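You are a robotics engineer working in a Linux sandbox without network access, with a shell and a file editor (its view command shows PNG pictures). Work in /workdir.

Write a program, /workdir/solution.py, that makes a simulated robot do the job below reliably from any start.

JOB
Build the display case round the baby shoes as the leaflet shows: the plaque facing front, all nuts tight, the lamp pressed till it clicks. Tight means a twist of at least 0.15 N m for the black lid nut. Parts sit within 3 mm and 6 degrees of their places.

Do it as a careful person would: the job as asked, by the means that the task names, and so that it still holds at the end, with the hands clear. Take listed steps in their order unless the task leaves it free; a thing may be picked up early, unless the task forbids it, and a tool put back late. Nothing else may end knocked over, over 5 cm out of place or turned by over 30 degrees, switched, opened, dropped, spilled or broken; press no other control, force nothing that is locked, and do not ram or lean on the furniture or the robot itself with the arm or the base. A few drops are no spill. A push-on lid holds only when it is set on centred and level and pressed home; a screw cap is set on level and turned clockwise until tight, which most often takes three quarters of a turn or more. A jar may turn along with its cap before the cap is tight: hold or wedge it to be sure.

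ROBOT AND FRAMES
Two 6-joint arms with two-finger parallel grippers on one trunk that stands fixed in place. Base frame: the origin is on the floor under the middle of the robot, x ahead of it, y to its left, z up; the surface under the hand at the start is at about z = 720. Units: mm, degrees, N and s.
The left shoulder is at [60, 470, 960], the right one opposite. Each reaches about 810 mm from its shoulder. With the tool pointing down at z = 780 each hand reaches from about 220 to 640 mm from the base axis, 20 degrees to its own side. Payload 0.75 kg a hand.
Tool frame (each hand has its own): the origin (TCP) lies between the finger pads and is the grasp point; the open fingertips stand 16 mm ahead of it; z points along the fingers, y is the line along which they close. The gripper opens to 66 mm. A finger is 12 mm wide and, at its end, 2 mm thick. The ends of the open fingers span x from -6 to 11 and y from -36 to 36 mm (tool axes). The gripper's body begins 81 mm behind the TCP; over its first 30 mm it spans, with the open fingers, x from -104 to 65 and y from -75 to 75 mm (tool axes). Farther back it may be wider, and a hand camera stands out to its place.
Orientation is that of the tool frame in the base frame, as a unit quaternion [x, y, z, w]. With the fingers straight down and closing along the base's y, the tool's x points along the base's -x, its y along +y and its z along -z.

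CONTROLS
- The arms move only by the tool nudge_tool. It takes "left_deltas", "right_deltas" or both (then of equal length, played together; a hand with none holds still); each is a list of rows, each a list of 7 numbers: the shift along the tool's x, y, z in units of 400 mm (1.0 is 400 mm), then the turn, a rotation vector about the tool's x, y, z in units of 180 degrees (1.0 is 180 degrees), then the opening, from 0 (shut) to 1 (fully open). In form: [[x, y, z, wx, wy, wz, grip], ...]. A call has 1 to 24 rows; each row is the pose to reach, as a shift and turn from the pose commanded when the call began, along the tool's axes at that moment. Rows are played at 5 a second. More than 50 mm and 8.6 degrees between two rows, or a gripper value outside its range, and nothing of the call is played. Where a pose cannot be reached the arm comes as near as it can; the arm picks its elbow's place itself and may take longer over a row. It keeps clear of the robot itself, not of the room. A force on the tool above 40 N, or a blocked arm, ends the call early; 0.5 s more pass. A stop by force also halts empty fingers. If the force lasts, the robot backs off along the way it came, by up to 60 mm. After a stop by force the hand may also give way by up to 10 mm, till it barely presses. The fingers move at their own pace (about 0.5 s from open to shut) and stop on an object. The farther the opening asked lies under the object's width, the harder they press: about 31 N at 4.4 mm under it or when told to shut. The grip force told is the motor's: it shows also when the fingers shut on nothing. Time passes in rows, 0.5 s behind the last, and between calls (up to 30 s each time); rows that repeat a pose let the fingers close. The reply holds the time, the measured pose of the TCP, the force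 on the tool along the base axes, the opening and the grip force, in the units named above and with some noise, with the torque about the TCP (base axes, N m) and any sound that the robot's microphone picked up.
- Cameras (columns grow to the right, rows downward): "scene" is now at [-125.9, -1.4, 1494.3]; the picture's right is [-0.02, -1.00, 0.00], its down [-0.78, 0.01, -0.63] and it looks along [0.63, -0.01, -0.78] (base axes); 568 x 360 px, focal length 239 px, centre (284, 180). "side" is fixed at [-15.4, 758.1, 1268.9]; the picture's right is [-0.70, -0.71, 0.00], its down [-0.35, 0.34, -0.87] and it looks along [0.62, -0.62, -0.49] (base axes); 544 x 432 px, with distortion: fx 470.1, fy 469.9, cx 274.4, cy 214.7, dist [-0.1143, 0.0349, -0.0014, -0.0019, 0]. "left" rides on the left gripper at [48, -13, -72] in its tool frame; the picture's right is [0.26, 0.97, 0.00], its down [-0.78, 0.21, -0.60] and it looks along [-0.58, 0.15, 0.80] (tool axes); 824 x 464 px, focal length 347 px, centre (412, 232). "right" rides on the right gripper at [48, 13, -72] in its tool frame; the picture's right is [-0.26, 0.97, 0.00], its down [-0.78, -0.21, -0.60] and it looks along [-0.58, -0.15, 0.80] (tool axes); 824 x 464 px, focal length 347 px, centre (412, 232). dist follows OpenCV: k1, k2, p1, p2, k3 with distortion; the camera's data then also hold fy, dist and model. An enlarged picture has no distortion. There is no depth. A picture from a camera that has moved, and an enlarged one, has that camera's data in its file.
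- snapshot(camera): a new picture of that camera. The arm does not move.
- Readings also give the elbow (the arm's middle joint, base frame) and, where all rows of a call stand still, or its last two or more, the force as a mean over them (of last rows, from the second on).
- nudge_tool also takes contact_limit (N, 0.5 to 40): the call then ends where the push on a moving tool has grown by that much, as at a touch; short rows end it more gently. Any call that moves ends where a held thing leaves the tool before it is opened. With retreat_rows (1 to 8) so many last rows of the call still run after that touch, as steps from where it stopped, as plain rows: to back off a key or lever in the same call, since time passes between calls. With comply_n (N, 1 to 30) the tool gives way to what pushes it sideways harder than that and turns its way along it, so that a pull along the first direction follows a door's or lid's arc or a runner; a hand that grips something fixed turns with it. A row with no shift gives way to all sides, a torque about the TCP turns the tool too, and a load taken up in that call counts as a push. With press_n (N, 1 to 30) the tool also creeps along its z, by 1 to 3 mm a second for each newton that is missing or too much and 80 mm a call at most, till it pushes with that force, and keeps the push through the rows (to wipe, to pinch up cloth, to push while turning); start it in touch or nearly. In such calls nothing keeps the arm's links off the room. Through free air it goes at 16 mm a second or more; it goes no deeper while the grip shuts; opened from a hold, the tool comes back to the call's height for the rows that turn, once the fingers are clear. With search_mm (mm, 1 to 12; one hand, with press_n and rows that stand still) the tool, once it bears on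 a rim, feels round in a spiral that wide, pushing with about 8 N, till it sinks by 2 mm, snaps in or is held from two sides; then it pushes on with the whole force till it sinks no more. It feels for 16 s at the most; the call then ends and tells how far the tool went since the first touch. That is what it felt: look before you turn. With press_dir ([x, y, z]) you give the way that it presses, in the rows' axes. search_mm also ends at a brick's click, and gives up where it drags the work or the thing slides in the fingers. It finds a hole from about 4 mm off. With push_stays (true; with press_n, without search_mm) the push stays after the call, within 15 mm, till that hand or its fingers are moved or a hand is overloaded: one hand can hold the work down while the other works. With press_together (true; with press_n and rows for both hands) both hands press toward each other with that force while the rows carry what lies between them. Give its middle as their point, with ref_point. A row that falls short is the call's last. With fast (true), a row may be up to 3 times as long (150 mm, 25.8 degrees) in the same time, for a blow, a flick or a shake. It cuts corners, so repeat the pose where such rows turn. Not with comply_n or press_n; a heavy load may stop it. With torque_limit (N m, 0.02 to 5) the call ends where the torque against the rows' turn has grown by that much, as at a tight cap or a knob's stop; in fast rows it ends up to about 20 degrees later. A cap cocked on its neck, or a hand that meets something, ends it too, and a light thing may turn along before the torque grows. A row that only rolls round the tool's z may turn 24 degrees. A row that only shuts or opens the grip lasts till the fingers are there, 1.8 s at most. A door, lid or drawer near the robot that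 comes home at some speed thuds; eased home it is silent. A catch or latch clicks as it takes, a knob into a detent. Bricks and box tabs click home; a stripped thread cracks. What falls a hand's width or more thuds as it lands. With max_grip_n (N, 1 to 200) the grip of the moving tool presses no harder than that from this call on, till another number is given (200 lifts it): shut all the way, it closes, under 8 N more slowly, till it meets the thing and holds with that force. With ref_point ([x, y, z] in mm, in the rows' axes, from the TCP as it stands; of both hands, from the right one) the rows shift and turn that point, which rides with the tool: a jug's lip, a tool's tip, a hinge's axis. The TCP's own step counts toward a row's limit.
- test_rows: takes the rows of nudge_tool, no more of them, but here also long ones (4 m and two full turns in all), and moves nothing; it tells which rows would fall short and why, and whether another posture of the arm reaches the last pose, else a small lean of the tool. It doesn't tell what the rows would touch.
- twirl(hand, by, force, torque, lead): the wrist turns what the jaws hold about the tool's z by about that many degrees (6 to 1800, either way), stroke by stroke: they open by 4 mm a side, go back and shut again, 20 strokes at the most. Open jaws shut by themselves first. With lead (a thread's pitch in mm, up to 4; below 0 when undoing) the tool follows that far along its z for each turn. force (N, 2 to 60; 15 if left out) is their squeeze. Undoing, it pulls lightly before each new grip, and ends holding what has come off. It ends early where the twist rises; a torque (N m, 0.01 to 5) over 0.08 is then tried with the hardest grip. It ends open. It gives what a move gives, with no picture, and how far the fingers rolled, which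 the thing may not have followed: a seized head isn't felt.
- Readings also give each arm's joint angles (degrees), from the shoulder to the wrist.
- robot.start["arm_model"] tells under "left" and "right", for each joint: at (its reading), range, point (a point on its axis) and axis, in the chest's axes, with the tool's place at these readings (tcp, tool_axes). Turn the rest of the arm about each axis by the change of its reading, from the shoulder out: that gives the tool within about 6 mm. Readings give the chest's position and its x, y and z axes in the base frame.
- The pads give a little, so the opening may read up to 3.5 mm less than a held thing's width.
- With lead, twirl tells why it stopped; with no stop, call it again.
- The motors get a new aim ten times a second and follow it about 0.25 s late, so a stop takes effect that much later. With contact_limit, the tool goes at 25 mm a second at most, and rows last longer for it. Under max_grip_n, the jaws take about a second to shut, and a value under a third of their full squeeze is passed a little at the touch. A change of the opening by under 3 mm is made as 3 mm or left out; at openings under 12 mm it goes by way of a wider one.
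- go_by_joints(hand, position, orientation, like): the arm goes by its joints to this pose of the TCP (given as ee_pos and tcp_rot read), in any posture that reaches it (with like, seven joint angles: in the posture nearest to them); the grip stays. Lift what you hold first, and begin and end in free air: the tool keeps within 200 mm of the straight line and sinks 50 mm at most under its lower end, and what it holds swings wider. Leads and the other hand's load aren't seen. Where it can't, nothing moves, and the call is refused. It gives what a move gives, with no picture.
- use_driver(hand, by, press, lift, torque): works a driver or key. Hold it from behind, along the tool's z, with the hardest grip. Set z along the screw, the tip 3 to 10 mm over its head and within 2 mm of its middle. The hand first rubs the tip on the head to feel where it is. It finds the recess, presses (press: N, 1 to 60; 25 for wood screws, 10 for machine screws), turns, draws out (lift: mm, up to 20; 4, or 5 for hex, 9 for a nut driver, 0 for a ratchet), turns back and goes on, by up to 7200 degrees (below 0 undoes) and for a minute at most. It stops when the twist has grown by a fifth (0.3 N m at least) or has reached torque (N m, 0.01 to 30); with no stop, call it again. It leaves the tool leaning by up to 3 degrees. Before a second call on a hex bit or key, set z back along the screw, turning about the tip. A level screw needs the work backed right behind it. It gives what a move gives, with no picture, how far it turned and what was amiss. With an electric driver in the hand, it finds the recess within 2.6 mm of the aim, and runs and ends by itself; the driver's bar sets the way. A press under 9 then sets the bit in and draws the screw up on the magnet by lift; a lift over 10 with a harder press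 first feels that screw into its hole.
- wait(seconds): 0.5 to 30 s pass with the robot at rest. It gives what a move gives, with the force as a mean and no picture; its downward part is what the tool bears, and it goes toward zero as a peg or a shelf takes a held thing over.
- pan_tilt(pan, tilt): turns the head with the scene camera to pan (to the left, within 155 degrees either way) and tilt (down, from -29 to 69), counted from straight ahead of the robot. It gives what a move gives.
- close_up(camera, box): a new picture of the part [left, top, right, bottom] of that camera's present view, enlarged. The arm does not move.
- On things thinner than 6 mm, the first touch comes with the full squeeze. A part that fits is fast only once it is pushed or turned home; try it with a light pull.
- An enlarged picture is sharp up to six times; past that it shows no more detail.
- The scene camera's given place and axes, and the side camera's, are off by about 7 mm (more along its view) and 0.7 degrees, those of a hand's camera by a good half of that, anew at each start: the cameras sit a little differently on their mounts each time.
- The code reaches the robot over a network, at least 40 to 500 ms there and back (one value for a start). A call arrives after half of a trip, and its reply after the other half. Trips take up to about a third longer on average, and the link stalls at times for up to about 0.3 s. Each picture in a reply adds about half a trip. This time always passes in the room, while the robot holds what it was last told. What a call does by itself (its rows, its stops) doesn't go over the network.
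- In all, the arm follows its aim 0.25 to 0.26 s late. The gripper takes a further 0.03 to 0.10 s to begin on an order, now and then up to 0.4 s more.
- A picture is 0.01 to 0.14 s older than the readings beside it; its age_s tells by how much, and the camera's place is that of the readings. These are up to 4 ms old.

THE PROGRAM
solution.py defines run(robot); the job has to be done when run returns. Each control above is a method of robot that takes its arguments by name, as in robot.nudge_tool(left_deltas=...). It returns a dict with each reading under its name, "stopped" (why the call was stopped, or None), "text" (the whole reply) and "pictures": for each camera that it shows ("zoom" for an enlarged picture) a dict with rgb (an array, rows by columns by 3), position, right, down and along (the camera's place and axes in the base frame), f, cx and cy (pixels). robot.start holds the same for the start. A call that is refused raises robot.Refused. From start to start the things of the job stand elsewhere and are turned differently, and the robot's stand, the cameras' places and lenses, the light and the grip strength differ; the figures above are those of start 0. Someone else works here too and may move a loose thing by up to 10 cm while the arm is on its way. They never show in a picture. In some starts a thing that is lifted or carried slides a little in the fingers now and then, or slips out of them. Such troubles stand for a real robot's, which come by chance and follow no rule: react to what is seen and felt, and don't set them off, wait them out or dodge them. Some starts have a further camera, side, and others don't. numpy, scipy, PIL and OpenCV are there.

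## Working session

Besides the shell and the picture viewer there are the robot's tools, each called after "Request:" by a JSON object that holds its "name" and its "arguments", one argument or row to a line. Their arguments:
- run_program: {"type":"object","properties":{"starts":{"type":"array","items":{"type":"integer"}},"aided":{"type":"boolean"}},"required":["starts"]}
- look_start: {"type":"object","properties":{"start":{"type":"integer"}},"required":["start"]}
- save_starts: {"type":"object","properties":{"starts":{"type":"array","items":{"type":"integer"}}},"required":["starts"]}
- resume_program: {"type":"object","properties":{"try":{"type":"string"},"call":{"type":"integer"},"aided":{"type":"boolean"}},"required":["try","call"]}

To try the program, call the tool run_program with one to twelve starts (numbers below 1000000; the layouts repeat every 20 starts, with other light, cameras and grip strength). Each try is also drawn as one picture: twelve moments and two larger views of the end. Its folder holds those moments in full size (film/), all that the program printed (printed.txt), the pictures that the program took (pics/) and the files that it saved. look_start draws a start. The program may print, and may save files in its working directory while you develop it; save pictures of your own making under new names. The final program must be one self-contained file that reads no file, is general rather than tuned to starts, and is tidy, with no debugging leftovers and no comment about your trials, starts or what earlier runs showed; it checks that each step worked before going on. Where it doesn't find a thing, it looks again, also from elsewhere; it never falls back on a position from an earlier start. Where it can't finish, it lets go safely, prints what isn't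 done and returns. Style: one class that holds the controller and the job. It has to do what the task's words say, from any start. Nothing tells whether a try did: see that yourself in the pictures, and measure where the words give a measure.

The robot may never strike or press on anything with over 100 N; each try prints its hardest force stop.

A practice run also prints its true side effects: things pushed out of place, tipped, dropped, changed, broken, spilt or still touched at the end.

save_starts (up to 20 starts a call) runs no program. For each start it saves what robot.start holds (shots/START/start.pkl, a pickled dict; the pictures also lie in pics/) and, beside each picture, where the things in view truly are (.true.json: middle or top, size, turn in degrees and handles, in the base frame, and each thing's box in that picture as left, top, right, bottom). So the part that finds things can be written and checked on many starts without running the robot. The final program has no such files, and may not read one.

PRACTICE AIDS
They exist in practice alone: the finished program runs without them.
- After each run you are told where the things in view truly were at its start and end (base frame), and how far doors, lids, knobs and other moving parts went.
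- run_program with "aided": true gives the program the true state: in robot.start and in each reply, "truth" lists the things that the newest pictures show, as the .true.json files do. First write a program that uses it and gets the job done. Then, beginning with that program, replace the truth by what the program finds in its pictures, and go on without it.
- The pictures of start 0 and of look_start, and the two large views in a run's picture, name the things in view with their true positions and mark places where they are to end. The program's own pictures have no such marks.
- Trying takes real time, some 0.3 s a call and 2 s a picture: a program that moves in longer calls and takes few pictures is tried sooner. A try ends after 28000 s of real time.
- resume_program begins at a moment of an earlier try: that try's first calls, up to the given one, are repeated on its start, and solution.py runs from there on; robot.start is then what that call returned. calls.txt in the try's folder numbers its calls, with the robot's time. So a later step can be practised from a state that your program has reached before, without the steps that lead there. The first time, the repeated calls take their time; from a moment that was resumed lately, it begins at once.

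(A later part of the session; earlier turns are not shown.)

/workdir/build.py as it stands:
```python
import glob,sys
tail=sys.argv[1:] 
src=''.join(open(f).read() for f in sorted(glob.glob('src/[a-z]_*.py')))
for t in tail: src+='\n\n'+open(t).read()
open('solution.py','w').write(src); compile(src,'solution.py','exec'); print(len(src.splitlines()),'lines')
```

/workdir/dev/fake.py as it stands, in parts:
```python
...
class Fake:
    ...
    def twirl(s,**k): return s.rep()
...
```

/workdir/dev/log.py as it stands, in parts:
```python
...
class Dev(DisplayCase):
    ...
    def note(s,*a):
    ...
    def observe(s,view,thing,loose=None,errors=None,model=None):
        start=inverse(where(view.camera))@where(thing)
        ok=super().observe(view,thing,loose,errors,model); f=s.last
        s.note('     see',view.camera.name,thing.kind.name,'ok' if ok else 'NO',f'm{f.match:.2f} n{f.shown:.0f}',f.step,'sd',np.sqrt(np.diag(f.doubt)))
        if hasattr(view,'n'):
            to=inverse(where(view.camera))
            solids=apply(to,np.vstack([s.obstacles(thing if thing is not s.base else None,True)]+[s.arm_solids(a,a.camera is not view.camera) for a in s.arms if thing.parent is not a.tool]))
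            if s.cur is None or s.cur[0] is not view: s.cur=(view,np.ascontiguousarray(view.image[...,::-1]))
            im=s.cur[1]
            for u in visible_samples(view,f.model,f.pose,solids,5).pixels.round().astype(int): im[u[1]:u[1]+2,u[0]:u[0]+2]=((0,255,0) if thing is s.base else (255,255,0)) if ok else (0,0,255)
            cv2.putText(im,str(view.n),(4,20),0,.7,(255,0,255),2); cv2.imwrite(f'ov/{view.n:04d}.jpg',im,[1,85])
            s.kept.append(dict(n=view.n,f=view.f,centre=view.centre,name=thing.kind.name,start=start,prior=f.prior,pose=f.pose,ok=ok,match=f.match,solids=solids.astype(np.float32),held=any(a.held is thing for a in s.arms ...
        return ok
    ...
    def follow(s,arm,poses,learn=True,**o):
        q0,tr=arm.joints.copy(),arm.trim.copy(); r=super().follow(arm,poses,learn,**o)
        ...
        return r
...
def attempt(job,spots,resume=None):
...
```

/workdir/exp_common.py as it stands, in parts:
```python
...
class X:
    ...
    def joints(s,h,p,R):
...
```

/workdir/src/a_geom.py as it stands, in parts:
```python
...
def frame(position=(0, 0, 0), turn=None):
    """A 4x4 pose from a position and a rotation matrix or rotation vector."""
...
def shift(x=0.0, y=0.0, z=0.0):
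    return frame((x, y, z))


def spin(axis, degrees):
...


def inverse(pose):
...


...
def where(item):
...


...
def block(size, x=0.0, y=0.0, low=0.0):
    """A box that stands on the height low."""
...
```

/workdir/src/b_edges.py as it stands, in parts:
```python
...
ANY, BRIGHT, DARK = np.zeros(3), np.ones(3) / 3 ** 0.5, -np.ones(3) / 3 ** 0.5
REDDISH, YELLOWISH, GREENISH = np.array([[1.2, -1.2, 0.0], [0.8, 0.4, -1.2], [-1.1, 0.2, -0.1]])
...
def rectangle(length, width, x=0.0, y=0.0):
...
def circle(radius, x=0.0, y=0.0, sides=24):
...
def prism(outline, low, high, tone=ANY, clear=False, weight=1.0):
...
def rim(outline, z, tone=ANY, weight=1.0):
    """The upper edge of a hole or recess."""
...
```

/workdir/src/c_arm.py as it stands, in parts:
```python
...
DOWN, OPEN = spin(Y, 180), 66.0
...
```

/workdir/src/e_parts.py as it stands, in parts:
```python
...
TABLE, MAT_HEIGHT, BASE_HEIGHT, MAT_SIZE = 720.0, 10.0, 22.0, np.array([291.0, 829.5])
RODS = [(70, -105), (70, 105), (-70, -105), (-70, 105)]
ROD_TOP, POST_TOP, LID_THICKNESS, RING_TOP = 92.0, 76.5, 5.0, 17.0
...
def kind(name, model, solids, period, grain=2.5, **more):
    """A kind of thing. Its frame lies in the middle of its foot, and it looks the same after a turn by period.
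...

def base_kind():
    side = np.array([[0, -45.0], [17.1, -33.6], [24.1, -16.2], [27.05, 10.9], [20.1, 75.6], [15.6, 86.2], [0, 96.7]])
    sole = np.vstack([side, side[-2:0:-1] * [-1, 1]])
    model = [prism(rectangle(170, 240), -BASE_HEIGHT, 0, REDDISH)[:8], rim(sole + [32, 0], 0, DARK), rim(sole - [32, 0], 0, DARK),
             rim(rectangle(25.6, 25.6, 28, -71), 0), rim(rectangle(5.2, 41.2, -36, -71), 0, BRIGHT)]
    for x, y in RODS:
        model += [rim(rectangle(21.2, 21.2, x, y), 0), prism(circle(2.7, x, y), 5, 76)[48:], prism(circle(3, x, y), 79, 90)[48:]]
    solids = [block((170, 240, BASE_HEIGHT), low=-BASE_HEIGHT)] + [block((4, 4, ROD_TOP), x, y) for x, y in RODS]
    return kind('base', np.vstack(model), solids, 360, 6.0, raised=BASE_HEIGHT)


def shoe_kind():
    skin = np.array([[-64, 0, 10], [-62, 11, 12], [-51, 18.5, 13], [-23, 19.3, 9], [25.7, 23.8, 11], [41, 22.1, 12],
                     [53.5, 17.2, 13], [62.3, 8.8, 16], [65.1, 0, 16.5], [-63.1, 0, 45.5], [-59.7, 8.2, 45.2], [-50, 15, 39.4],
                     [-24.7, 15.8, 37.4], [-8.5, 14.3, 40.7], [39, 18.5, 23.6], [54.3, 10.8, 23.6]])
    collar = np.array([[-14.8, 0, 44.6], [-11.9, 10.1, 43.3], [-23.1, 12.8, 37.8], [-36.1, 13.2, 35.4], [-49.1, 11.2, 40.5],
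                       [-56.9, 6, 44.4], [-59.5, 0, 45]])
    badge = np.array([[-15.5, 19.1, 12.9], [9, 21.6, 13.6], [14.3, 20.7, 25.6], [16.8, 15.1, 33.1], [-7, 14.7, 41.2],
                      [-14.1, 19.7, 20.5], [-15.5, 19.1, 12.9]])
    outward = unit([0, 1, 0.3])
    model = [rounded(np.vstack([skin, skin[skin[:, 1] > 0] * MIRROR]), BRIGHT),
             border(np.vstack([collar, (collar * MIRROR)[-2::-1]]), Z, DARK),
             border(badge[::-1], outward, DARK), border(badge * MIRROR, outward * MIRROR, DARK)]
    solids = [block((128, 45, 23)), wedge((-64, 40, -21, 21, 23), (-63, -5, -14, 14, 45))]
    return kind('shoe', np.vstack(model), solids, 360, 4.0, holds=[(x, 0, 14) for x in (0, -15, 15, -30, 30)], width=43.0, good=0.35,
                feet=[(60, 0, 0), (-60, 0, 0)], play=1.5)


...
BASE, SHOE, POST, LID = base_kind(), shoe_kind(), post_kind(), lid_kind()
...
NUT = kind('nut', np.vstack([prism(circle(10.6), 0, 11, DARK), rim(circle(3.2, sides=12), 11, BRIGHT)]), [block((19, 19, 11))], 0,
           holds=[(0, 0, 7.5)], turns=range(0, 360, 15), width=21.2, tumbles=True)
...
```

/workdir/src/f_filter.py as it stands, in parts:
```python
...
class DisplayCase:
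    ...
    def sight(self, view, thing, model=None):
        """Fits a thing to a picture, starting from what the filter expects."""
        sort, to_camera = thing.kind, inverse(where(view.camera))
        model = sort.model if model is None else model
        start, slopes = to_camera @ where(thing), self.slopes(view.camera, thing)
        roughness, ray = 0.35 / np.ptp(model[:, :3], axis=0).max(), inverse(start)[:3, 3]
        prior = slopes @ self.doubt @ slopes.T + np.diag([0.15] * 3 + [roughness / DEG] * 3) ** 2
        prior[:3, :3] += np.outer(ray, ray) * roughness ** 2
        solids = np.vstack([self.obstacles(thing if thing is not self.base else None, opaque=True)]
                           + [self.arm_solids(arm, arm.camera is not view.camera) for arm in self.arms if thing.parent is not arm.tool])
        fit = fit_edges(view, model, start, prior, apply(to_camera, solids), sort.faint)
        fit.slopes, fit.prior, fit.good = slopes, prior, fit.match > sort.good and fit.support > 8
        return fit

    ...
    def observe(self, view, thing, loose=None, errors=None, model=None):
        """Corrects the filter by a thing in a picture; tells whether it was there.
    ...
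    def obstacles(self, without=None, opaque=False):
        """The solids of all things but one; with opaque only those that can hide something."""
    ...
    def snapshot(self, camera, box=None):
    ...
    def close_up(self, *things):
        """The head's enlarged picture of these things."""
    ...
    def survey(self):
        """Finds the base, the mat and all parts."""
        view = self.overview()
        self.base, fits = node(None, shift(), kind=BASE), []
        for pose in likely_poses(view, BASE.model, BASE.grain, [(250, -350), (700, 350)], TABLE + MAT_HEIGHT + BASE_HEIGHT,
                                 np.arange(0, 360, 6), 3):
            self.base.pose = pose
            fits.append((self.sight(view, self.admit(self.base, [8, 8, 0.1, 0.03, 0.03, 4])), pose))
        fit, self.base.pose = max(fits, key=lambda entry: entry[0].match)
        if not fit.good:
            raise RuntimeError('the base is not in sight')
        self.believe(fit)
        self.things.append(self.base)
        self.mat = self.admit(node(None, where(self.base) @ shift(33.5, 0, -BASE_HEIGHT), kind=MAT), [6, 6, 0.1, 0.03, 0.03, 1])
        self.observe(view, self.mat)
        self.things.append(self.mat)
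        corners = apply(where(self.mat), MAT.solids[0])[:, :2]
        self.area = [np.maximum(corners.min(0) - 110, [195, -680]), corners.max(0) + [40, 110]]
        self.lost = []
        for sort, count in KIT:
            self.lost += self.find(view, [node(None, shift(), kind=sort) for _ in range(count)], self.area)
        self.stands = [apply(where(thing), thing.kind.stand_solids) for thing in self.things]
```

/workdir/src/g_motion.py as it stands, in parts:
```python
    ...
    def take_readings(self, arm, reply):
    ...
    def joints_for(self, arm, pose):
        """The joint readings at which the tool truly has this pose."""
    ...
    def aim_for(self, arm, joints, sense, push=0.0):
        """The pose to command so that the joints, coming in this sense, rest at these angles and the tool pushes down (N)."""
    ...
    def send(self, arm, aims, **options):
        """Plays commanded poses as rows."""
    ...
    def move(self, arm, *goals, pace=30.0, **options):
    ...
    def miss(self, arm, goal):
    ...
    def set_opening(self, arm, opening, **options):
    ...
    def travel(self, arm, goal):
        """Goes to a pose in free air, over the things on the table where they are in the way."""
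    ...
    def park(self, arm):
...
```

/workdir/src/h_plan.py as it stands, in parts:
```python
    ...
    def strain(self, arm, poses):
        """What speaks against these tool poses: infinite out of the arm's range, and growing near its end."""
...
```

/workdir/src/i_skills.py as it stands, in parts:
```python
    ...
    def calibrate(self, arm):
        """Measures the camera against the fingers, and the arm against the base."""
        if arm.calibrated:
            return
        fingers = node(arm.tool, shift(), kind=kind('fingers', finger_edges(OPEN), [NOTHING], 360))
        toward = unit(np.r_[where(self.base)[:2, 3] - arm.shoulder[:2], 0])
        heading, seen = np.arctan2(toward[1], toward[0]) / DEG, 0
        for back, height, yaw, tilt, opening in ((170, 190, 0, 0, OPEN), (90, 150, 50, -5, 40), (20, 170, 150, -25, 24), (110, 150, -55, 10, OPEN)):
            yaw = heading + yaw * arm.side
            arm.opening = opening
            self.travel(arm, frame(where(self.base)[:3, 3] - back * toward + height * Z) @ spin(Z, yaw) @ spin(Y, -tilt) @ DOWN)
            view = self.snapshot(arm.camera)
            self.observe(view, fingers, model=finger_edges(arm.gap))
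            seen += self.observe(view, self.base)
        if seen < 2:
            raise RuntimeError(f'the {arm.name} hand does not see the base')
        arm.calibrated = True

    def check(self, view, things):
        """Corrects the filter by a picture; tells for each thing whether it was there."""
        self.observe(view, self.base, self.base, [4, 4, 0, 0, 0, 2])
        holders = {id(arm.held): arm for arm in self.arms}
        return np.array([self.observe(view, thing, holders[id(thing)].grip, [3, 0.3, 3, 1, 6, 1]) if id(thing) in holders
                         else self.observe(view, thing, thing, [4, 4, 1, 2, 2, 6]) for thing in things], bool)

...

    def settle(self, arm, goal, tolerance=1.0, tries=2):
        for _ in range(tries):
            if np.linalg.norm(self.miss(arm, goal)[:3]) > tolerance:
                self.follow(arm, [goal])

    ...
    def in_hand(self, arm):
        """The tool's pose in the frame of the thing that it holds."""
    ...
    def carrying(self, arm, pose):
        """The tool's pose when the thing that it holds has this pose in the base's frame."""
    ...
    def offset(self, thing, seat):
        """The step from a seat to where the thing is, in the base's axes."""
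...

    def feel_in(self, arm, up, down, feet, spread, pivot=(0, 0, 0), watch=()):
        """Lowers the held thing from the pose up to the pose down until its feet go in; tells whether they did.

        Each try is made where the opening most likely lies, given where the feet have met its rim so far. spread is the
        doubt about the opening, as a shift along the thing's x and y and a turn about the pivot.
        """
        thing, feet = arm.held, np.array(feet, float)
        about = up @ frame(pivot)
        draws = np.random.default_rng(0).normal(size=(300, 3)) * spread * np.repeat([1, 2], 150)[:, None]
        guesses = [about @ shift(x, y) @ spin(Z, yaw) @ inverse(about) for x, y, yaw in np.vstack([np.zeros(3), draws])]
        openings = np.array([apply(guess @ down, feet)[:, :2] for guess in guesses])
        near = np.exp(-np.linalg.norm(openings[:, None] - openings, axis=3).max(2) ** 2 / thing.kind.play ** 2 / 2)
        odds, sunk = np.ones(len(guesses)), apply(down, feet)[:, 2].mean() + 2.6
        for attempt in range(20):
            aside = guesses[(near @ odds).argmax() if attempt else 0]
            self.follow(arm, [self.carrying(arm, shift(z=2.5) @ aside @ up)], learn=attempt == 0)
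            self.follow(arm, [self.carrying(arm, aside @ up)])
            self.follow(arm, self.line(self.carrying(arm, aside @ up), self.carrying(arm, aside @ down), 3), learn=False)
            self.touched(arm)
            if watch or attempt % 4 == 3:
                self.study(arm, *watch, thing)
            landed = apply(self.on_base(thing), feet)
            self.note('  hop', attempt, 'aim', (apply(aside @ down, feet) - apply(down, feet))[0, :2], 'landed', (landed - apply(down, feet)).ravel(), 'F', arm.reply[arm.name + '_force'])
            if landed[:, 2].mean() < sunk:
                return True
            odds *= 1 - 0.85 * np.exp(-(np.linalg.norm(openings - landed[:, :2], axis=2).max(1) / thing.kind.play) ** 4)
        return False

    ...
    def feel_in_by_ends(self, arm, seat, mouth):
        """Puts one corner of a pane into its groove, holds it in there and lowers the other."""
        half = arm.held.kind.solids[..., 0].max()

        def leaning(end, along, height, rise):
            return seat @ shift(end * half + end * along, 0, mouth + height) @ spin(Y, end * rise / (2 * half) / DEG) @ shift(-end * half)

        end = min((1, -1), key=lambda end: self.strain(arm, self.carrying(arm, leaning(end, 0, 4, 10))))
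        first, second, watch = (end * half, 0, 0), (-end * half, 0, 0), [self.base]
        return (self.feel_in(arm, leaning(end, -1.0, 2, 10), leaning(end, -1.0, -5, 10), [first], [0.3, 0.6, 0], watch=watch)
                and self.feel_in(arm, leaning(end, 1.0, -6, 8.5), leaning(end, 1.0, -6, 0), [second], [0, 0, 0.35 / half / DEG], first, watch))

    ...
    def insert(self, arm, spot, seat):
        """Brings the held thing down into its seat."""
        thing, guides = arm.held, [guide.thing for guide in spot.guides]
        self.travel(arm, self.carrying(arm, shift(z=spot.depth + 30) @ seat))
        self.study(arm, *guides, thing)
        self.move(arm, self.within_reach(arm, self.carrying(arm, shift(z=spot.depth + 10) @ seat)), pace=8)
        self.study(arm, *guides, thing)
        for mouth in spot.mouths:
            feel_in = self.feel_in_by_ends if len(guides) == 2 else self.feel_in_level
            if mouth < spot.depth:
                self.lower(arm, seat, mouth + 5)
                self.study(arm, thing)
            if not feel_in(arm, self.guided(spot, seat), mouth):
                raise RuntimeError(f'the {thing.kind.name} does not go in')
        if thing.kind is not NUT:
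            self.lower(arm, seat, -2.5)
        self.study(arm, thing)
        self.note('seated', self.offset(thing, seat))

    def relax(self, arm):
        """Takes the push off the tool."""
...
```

View /tmp/a.jpg

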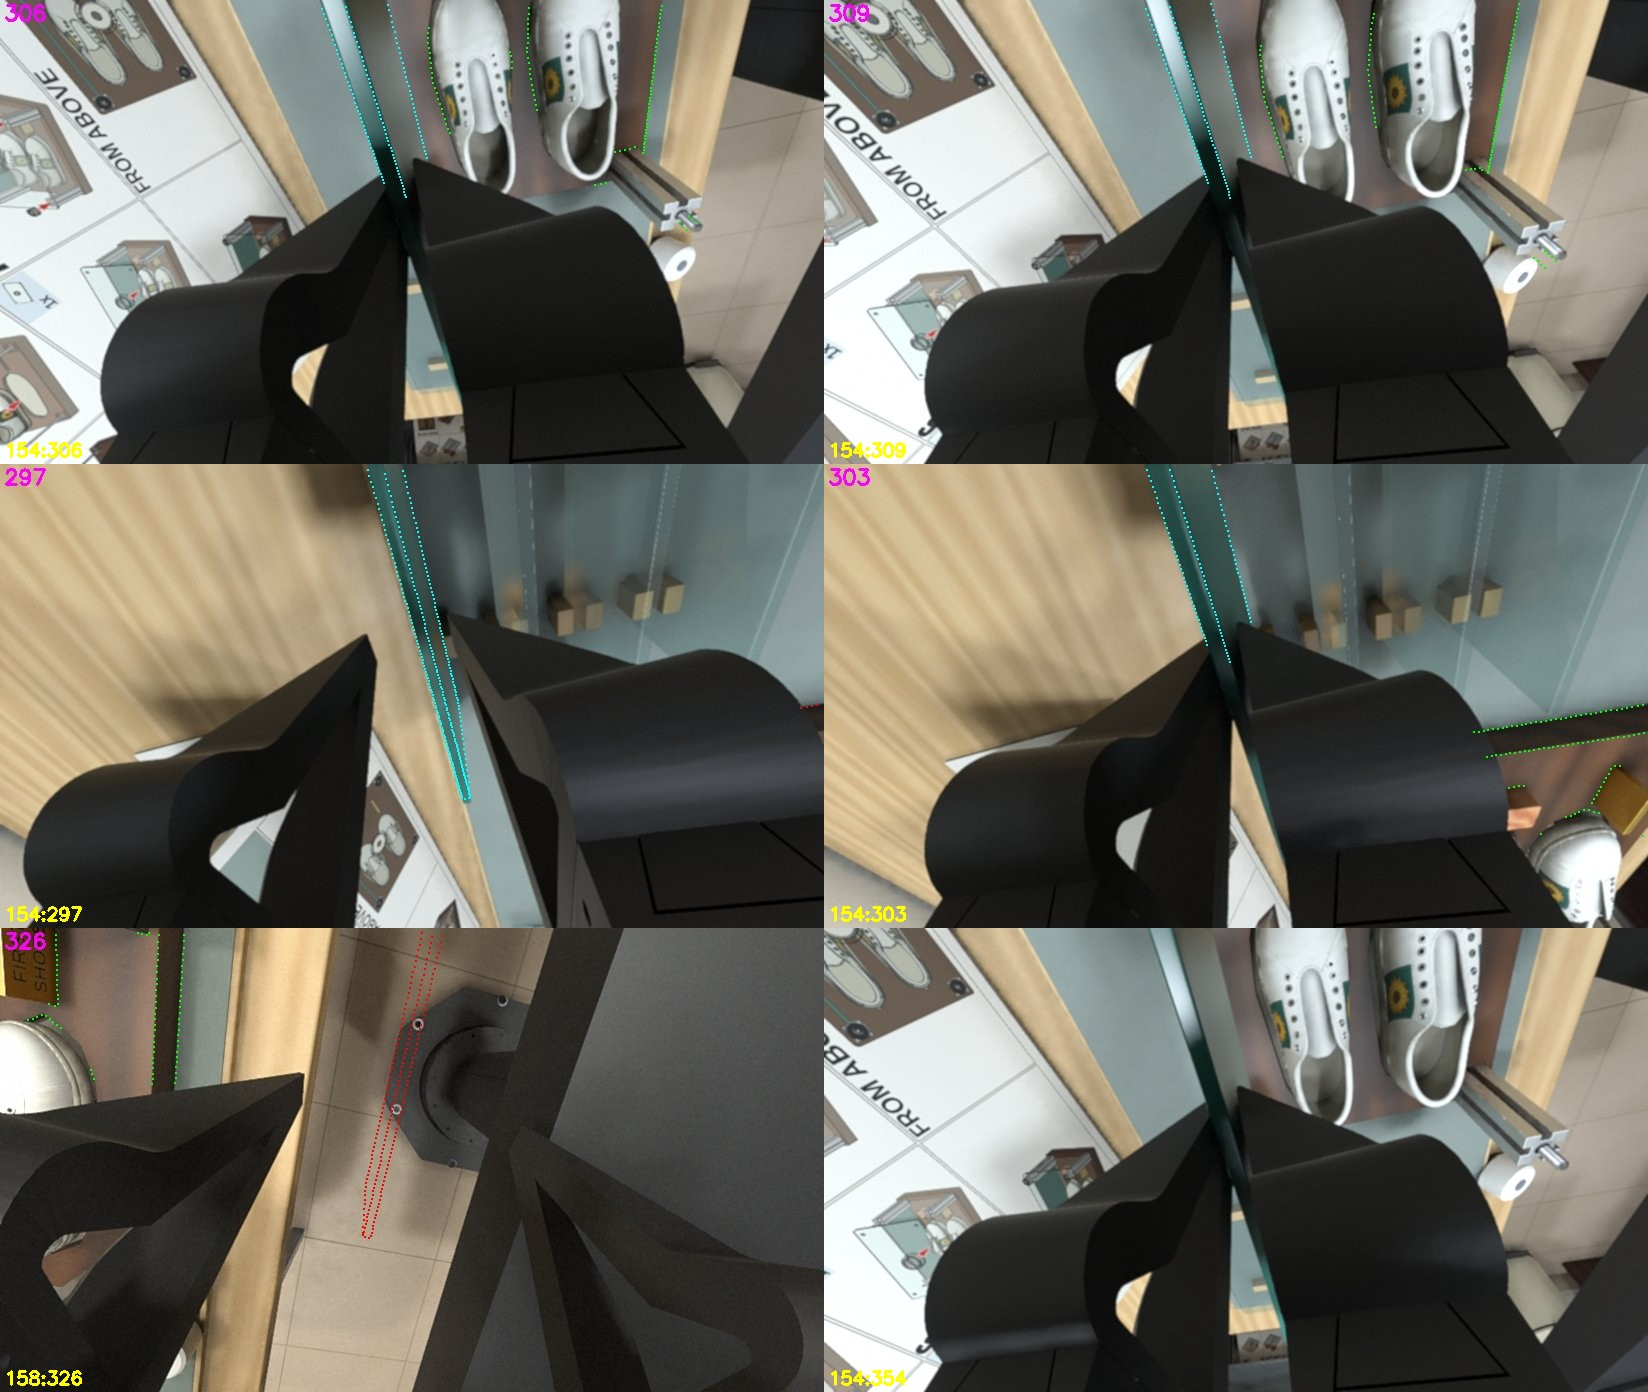

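```bash
cd /workdir && cat > dev/sub.py <<'E'
def sub(f,a,b,n=1):
    f='/workdir/'+f; s=open(f).read(); assert a in s,(f,a); open(f,'w').write(s.replace(a,b) if n==0 else s.replace(a,b,n))
def cut(f,a,b,new):
    f='/workdir/'+f; s=open(f).read(); i=s.index(a); j=len(s) if b is None else s.index(b,i+1); open(f,'w').write(s[:i]+new+s[j:])
E
python3 - <<'E'
import sys; sys.path.insert(0,'dev'); from sub import *
e='src/e_parts.py'
cut(e,'def base_kind','def shoe_kind','''def base_kind():
    """The base's frame lies in the middle of its top. Its hollows are kept by their middles, since parts come to cover them."""
    side = np.array([[0, -45.0], [17.1, -33.6], [24.1, -16.2], [27.05, 10.9], [20.1, 75.6], [15.6, 86.2], [0, 96.7]])
    sole = np.vstack([side, side[-2:0:-1] * [-1, 1]])
    hollows = {(x, 26): rim(sole + [x, 0], 0, DARK) for x in (32, -32)}
    hollows[28, -71], hollows[-36, -71] = rim(rectangle(25.6, 25.6, 28, -71), 0), rim(rectangle(5.2, 41.2, -36, -71), 0, BRIGHT)
    body = [prism(rectangle(170, 240), -BASE_HEIGHT, 0, REDDISH)[:8]]
    for x, y in RODS:
        hollows[x, y] = np.vstack([rim(rectangle(21.2, 21.2, x, y), 0), prism(circle(2.7, x, y), 5, 76)[48:]])
        body.append(prism(circle(3, x, y), 79, 90)[48:])
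    solids = [block((170, 240, BASE_HEIGHT), low=-BASE_HEIGHT)] + [block((3.5, 3.5, ROD_TOP), x, y) for x, y in RODS]
    return kind('base', np.vstack(body + list(hollows.values())), solids, 360, 6.0, raised=BASE_HEIGHT, body=body, hollows=hollows)


''')
f='src/f_filter.py'
sub(f,"self.obstacles(thing if thing is not self.base else None, opaque=True)]","self.obstacles(thing, opaque=True)]")
sub(f,"corners.min(0) - 110, [195, -680])","corners.min(0) - [45, 110], [195, -680])")
i='src/i_skills.py'
cut(i,'    def check(','    def settle(','''    def placed(self):
        return [spot for step in self.steps for spot in step if spot.thing is not None]

    def see_case(self, view, loose):
        """Corrects the filter by the base and what stands on it; loose tells that the base may have been pushed."""
        filled = {tuple(spot.seats[0, :2, 3]) for spot in self.placed()}
        model = np.vstack(BASE.body + [rows for middle, rows in BASE.hollows.items() if middle not in filled])
        seen = self.observe(view, self.base, self.base if loose else None, [4, 4, 0, 0, 0, 2], model)
        if view.camera is not self.head:
            seen += sum(self.observe(view, spot.thing) for spot in self.placed() if spot.kind is POST)
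        return seen > 0

    def check(self, view, things):
        """Corrects the filter by a picture; tells for each thing whether it was there."""
        self.see_case(view, view.camera is self.head)
        holders = {id(arm.held): arm for arm in self.arms}
        return np.array([self.observe(view, thing, holders[id(thing)].grip, [3, 0.3, 3, 1, 6, 1]) if id(thing) in holders
                         else self.observe(view, thing, thing if thing.parent is None else None, [4, 4, 1, 2, 2, 6])
                         for thing in things], bool)

    def look(self, arm, *things):
        return self.check(self.snapshot(arm.camera), things)

    def study(self, arm, *things):
        """Looks at things on or over the base with the head and with a hand."""
        return self.check(self.close_up(self.base, *things), things) | self.look(arm, *things)

''')
sub(i,"seen += self.observe(view, self.base)","seen += self.see_case(view, False)")
sub(i,"pivot=(0, 0, 0), watch=()):","pivot=(0, 0, 0), watch=False):")
sub(i,"self.study(arm, *watch, thing)","self.study(arm, thing)")
sub(i,"first, second, watch = (end * half, 0, 0), (-end * half, 0, 0), [self.base]","first, second = (end * half, 0, 0), (-end * half, 0, 0)")
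sub(i,"watch=watch)","watch=True)"); sub(i,"first, watch))","first, True))")
sub('dev/log.py',"s.obstacles(thing if thing is not s.base else None,True)","s.obstacles(thing,True)")
sub('dev/log.py',"        if hasattr(view,'n'):","        if hasattr(view,'n') and f.shown>0:")
sub('dev/log.py',"        s.note('     see'","        if f.shown>0: s.note('     see'")
E
cat > dev/r2.py <<'E'
class X1(Dev):
    def feel_in_level(s,arm,seat,mouth):
        if arm.held.kind is not NUT: return super().feel_in_level(arm,seat,mouth)
        t=arm.held
        for k in range(2):
            s.follow(arm,[s.carrying(arm,shift(z=mouth+4.5)@seat)]); s.follow(arm,[s.carrying(arm,shift(z=mouth+2)@seat)])
            s.move(arm,s.carrying(arm,shift(z=mouth-4.5)@seat),pace=3,learn=False); s.note('nut down',s.offset(t,seat),arm.reply[arm.name+'_force'])
            if s.offset(t,seat)[2]<mouth-2.5:
                s.move(arm,s.carrying(arm,shift(z=-1)@seat),pace=3,learn=False); s.note('nut deeper',s.offset(t,seat),arm.reply[arm.name+'_force']); break
        s.study(arm,t); s.relax(arm)
        for k in range(6):
            r=s.robot.twirl(hand=arm.name,by=360,force=15,torque=0.25,lead=1.0); s.take_readings(arm,r); arm.command=s.aim_for(arm,arm.joints,np.zeros(6)); arm.in_step=False
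            s.note('twirled',s.offset(t,seat),'gap',arm.gap,arm.reply[arm.name+'_torque']); s.snapshot(arm.camera)
            if r['stopped'] or 'tight' in r['text'] or 'rose' in r['text']: break
        arm.opening=arm.gap; t.pose=inverse(where(arm.grip))@where(s.base)@seat
        return True
    def tap(s,spot):
        lamp=spot.thing; top=where(lamp)@shift(z=23.3)
        arm,pose=min(((a,frame(top[:3,3])@spin(Z,y)@spin(Y,-t)@DOWN@shift(-3.5,0,-16)) for a in s.arms for y in range(0,360,15) for t in range(-40,1,10)),key=lambda o:s.strain(o[0],shift(z=25)@o[1])+4*(1+o[1][2,2]))
        arm.opening=0; s.travel(arm,shift(z=25)@pose); s.look(arm,lamp); s.move(arm,shift(z=4)@pose,pace=6); s.move(arm,pose,pace=3); q=arm.joints.copy(); z0=where(arm.tool)[2,3]
        for F in (3,6,9,12,16,20,25):
            r=s.send(arm,[s.aim_for(arm,s.joints_for(arm,shift(z=-2)@pose),np.array([0,1,0,0,0,0]),F)]*2); s.note('tap',F,s.miss(arm,pose),r[arm.name+'_force'],r['text'][-200:].splitlines()[-1])
            if 'click' in r['text']: break
        s.move(arm,shift(z=40)@pose,pace=6,learn=False); s.snapshot(arm.camera); s.close_up(s.base,lamp)
def run(robot):
    job=X1(robot); S=job.steps; fin=job.finish; job.finish=lambda:None
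    NUT.steepest=0
    sv=job.save
    def save():
        del job.finish,job.save; sv(); job.finish=lambda:None; job.save=save
    job.save=save
    attempt(job,sum(S,[]))
    try:
        if S[-1][0].thing is not None: job.tap(S[-1][0])
        for a in job.arms: job.park(a)
        job.close_up(job.base)
    finally: fin()
E
python3 build.py dev/log.py dev/r2.py && python3 dev/fake.py -100 -100 12 | cut -c1-150
```

```text
1496 lines
FAIL nut no way to bring a nut to its place
FAIL nut no way to bring a nut to its placeTraceback (most recent call last):
  File "/workdir/dev/fake.py", line 44, in <module>
    fake=Fake(); run(fake); os.system('grep -v " see " log.txt | cut -c1-200 | tail -%s'%(sys.argv[3] if len(sys.argv)>3 else 30))
                 ~~~^^^^^^
  File "/workdir/solution.py", line 1493, in run
    if S[-1][0].thing is not None: job.tap(S[-1][0])
                                   ~~~~~~~^^^^^^^^^^
  File "/workdir/solution.py", line 1481, in tap
    r=s.send(arm,[s.aim_for(arm,s.joints_for(arm,shift(z=-2)@pose),np.array([0,1,0,0,0,0]),F)]*2); s.note('tap',F,s.miss(arm,pose),r[arm.name+'_force'],r['text'][-200:].splitlines()[-1])
                                                                                                                                                        ~~~~~~~~~~~~~~~~~~~~~~~~~~~~~^^^^
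IndexError: list index out of range
```

```bash
cd /workdir && python3 - <<'E'
import sys; sys.path.insert(0,'dev'); from sub import *
d='dev/r2.py'
sub(d,"r['text'][-200:].splitlines()[-1]","r['text'][-100:]")
sub(d,"    NUT.steepest=0\n","")
sub(d,"        for k in range(6):\n","""        s.nn=getattr(s,'nn',0)+1
        if s.nn>2 or where(arm.tool)[2,2]>-0.99: return s.strokes(arm,seat)
        for k in range(6):
""")
sub(d,"    def tap(","""    def strokes(s,arm,seat):
        t=arm.held; grasp=inverse(seat)@inverse(where(s.base))@where(arm.tool); grasp=s.in_hand(arm); h=s.offset(t,seat)[2]
        def at(y,h): return where(s.base)@shift(z=h)@seat@spin(Z,y)@grasp
        lo=hi=0
        while lo>-120 and np.isfinite(s.strain(arm,at(lo-5,h))): lo-=5
        while hi-lo<120 and np.isfinite(s.strain(arm,at(hi+5,h))): hi+=5
        s.note('strokes',lo,hi); y0=0; tot=0
        for k in range(14):
            stop=None
            for a,b in ((y0,(y0+lo)/2),((y0+lo)/2,lo)):
                if a-b<3: continue
                r=s.follow(arm,[at(y,h) for y in np.linspace(a,b,int((a-b)/6)+2)[1:]],learn=False,torque_limit=0.3); tot+=a-b
                s.note('  stroke',k,tot,s.miss(arm,at(b,h)),r[arm.name+'_force'],r[arm.name+'_torque']); stop=r['stopped']
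                if stop: break
            if k%3==0 or stop: s.look(arm,t)
            if stop: break
            s.set_opening(arm,33); s.follow(arm,[at(y,h) for y in np.linspace(lo,hi,int((hi-lo)/7)+2)[1:]]); s.settle(arm,at(hi,h),1.0,1); s.set_opening(arm,0); y0=hi; s.note('  regrip',arm.gap)
        return True
    def tap(""")
E
python3 build.py dev/log.py dev/r2.py && python3 dev/fake.py -100 -100 5 | cut -c1-150
```

```text
1515 lines
[908 t1113] tap 12 [-11.    4.5  24.7  -1.7  -2.4  -0.2] [0, 0, 0] 
[909 t1114] tap 16 [-14.4   6.1  31.2  -2.2  -3.1  -0.3] [0, 0, 0] 
[910 t1115] tap 20 [-17.8   7.7  37.6  -2.7  -3.7  -0.4] [0, 0, 0] 
[911 t1117] tap 25 [-22.    9.7  45.4  -3.3  -4.6  -0.4] [0, 0, 0] 
[917 t1128] END cpu 19.12
```

Request:
{"name": "run_program", "arguments": {
  "starts": [165,170,174,178]
}}

```text
start 165: the program ran to its end; ended at 1289 s after 874 calls; force stops 0; side effects: none; picture: runs/015_start165/film.png
truly, at the start (base frame, mm): baby shoe middle [403.0, -235.0, 754.0], turned -90.0 degrees; baby shoe middle [325.0, -235.0, 754.0], turned -90.0 degrees; cedar cube middle [453.0, -402.0, 742.0], turned 21.0 degrees; brass plaque middle [398.0, -365.0, 746.0], turned -90.0 degrees; grooved corner post middle [545.0, 90.0, 771.0], turned -90.0 degrees; grooved corner post middle [545.0, 30.0, 771.0], turned -90.0 degrees; grooved corner post middle [545.0, -30.0, 771.0], turned -90.0 degrees; grooved corner post middle [545.0, -90.0, 771.0], turned -90.0 degrees; green back panel middle [568.0, -270.0, 768.0], turned -90.0 degrees; long clear pane middle [533.0, -270.0, 768.0], turned -90.0 degrees; short clear pane middle [498.0, -270.0, 768.0], turned -90.0 degrees; short clear pane middle [463.0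, -270.0, 768.0], turned -90.0 degrees; clear case lid middle [478.0, 280.0, 751.0], turned -90.0 degrees; black lid nut middle [325.0, 373.0, 736.0], turned -90.0 degrees; black lid nut middle [328.0, 339.0, 736.0], turned -90.0 degrees; black lid nut middle [322.0, 300.0, 736.0], turned -135.0 degrees
truly, at the end (base frame, mm): baby shoe middle [364.0, 27.0, 772.0], turned -91.0 degrees; baby shoe middle [428.0, 27.0, 772.0], turned -91.0 degrees; cedar cube middle [423.0, -71.0, 756.0], turned 89.0 degrees; brass plaque middle [359.0, -70.0, 760.0], turned -92.0 degrees; grooved corner post middle [467.0, 104.0, 788.0], turned -180.0 degrees; grooved corner post middle [327.0, 107.0, 788.0], turned 89.0 degrees; grooved corner post middle [324.0, -103.0, 788.0], turned 89.0 degrees; grooved corner post middle [465.0, -105.0, 788.0], turned -1.0 degrees; green back panel middle [467.0, 0.0, 790.0], turned -91.0 degrees; long clear pane middle [325.0, 2.0, 790.0], turned -91.0 degrees; short clear pane middle [395.0, -104.0, 790.0], turned 179.0 degrees; short clear pane middle [397.0, 68.0, 797.0], turned 9.0 degrees; clear case lid middle [397.0, 0.0, 837.0], turned 89.0 degrees; black lid nut middle [327.0, 106.0, 839.0], turned -119.0 degrees; black lid nut middle [325.0, -104.0, 842.0], turned 96.0 degrees; black lid nut middle [465.0, -105.0, 842.0], turned 90.0 degrees
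FAIL nut the nut is not where it was
FAIL lamp the fingers missed the lamp

start 170: the program ran to its end; ended at 843 s after 684 calls; force stops 0; side effects: none; picture: runs/015_start170/film.png
truly, at the start (base frame, mm): baby shoe middle [403.0, -185.0, 754.0], turned -90.0 degrees; baby shoe middle [325.0, -185.0, 754.0], turned -90.0 degrees; cedar cube middle [464.0, -97.0, 742.0], turned -174.0 degrees; brass plaque middle [398.0, -315.0, 746.0], turned -90.0 degrees; grooved corner post middle [545.0, 140.0, 771.0], turned -90.0 degrees; grooved corner post middle [545.0, 80.0, 771.0], turned -90.0 degrees; grooved corner post middle [545.0, 20.0, 771.0], turned -90.0 degrees; grooved corner post middle [545.0, -40.0, 771.0], turned -90.0 degrees; green back panel middle [568.0, -220.0, 768.0], turned -90.0 degrees; long clear pane middle [533.0, -220.0, 768.0], turned -90.0 degrees; short clear pane middle [498.0, -220.0, 768.0], turned -90.0 degrees; short clear pane middle [463.0, -220.0, 768.0], turned -90.0 degrees; clear case lid middle [478.0, 330.0, 751.0], turned -90.0 degrees; black lid nut middle [346.0, 428.0, 736.0], turned -22.0 degrees; black lid nut middle [328.0, 389.0, 736.0], turned -90.0 degrees; black lid nut middle [330.0, 346.0, 736.0], turned -11.0 degrees
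truly, at the end (base frame, mm): baby shoe middle [367.0, 76.0, 772.0], turned -89.0 degrees; baby shoe middle [430.0, 75.0, 772.0], turned -90.0 degrees; cedar cube middle [426.0, -22.0, 756.0], turned 90.0 degrees; brass plaque middle [363.0, -23.0, 760.0], turned -90.0 degrees; grooved corner post middle [468.0, 154.0, 788.0], turned 91.0 degrees; grooved corner post middle [329.0, -57.0, 788.0], turned -180.0 degrees; grooved corner post middle [328.0, 153.0, 788.0], turned 90.0 degrees; grooved corner post middle [469.0, -56.0, 788.0], turned -89.0 degrees; green back panel middle [469.0, 49.0, 790.0], turned -90.0 degrees; long clear pane middle [328.0, 49.0, 790.0], turned 90.0 degrees; short clear pane middle [398.0, -57.0, 790.0], turned -180.0 degrees; short clear pane middle [398.0, 116.0, 797.0], turned -170.0 degrees; clear case lid middle [399.0, 48.0, 837.0], turned -90.0 degrees; black lid nut middle [346.0, 428.0, 736.0], turned -22.0 degrees; black lid nut middle [354.0, 316.0, 736.0], turned -85.0 degrees; black lid nut middle [469.0, -56.0, 842.0], turned -134.0 degrees
FAIL nut the nut is not where it was
FAIL nut the nut is not where it was
FAIL lamp no way to bring a lamp to its place

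start 174: the program ran to its end; ended at 1086 s after 664 calls; force stops 0; side effects: none; picture: runs/015_start174/film.png
truly, at the start (base frame, mm): baby shoe middle [403.0, -335.0, 754.0], turned -90.0 degrees; baby shoe middle [325.0, -335.0, 754.0], turned -90.0 degrees; cedar cube middle [361.0, -462.0, 742.0], turned 31.0 degrees; brass plaque middle [398.0, -465.0, 746.0], turned -90.0 degrees; grooved corner post middle [545.0, -10.0, 771.0], turned -90.0 degrees; grooved corner post middle [545.0, -70.0, 771.0], turned -90.0 degrees; grooved corner post middle [545.0, -130.0, 771.0], turned -90.0 degrees; grooved corner post middle [545.0, -190.0, 771.0], turned -90.0 degrees; green back panel middle [568.0, -370.0, 768.0], turned -90.0 degrees; long clear pane middle [533.0, -370.0, 768.0], turned -90.0 degrees; short clear pane middle [498.0, -370.0, 768.0], turned -90.0 degrees; short clear pane middle [463.0, -370.0, 768.0], turned -90.0 degrees; clear case lid middle [478.0, 180.0, 751.0], turned -90.0 degrees; black lid nut middle [328.0, 292.0, 736.0], turned -90.0 degrees; black lid nut middle [328.0, 239.0, 736.0], turned -90.0 degrees; black lid nut middle [328.0, 186.0, 736.0], turned -90.0 degrees
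truly, at the end (base frame, mm): baby shoe middle [363.0, -74.0, 772.0], turned -90.0 degrees; baby shoe middle [429.0, -74.0, 772.0], turned -89.0 degrees; cedar cube middle [424.0, -172.0, 756.0], turned 0.0 degrees; brass plaque middle [361.0, -171.0, 761.0], turned -90.0 degrees; grooved corner post middle [327.0, 4.0, 788.0], turned -90.0 degrees; grooved corner post middle [327.0, -206.0, 788.0], turned 90.0 degrees; grooved corner post middle [466.0, 4.0, 788.0], turned -90.0 degrees; grooved corner post middle [467.0, -206.0, 788.0], turned -90.0 degrees; green back panel middle [460.0, -111.0, 790.0], turned -94.0 degrees; long clear pane middle [326.0, -101.0, 790.0], turned -90.0 degrees; short clear pane middle [397.0, -227.0, 758.0], turned 112.0 degrees; short clear pane middle [397.0, 4.0, 790.0], turned 0.0 degrees; clear case lid middle [397.0, -102.0, 837.0], turned -90.0 degrees; black lid nut middle [328.0, 292.0, 736.0], turned -90.0 degrees; black lid nut middle [328.0, 239.0, 736.0], turned -90.0 degrees; black lid nut middle [327.0, 4.0, 842.0], turned -69.0 degrees
FAIL nut no way to bring a nut to its place
FAIL nut no way to bring a nut to its place
FAIL lamp the fingers missed the lamp

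start 178: the program ran to its end; ended at 1016 s after 776 calls; force stops 0; side effects: none; picture: runs/015_start178/film.png
truly, at the start (base frame, mm): baby shoe middle [453.0, -185.0, 754.0], turned -90.0 degrees; baby shoe middle [375.0, -185.0, 754.0], turned -90.0 degrees; cedar cube middle [510.0, -334.0, 742.0], turned 21.0 degrees; brass plaque middle [448.0, -315.0, 746.0], turned -90.0 degrees; grooved corner post middle [595.0, 140.0, 771.0], turned -90.0 degrees; grooved corner post middle [595.0, 80.0, 771.0], turned -90.0 degrees; grooved corner post middle [595.0, 20.0, 771.0], turned -90.0 degrees; grooved corner post middle [595.0, -40.0, 771.0], turned -90.0 degrees; green back panel middle [618.0, -220.0, 768.0], turned -90.0 degrees; long clear pane middle [583.0, -220.0, 768.0], turned -90.0 degrees; short clear pane middle [548.0, -220.0, 768.0], turned -90.0 degrees; short clear pane middle [513.0, -220.0, 768.0], turned -90.0 degrees; clear case lid middle [528.0, 330.0, 751.0], turned -90.0 degrees; black lid nut middle [367.0, 459.0, 736.0], turned 21.0 degrees; black lid nut middle [383.0, 398.0, 736.0], turned 100.0 degrees; black lid nut middle [365.0, 352.0, 736.0], turned 19.0 degrees
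truly, at the end (base frame, mm): baby shoe middle [415.0, 89.0, 772.0], turned -96.0 degrees; baby shoe middle [476.0, 83.0, 772.0], turned -95.0 degrees; cedar cube middle [464.0, -13.0, 756.0], turned -96.0 degrees; brass plaque middle [400.0, -6.0, 760.0], turned -96.0 degrees; grooved corner post middle [523.0, 158.0, 788.0], turned 174.0 degrees; grooved corner post middle [362.0, -36.0, 788.0], turned 174.0 degrees; grooved corner post middle [384.0, 173.0, 788.0], turned -6.0 degrees; grooved corner post middle [502.0, -51.0, 788.0], turned -4.0 degrees; green back panel middle [618.0, -220.0, 768.0], turned -90.0 degrees; long clear pane middle [373.0, 68.0, 790.0], turned -96.0 degrees; short clear pane middle [432.0, -44.0, 790.0], turned 174.0 degrees; short clear pane middle [453.0, 166.0, 790.0], turned 174.0 degrees; clear case lid middle [444.0, 61.0, 837.0], turned -96.0 degrees; black lid nut middle [367.0, 459.0, 736.0], turned 21.0 degrees; black lid nut middle [523.0, 158.0, 842.0], turned 133.0 degrees; black lid nut middle [502.0, -50.0, 842.0], turned -150.0 degrees
FAIL green panel no way to bring a green panel to its place
FAIL nut no way to bring a nut to its place
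```

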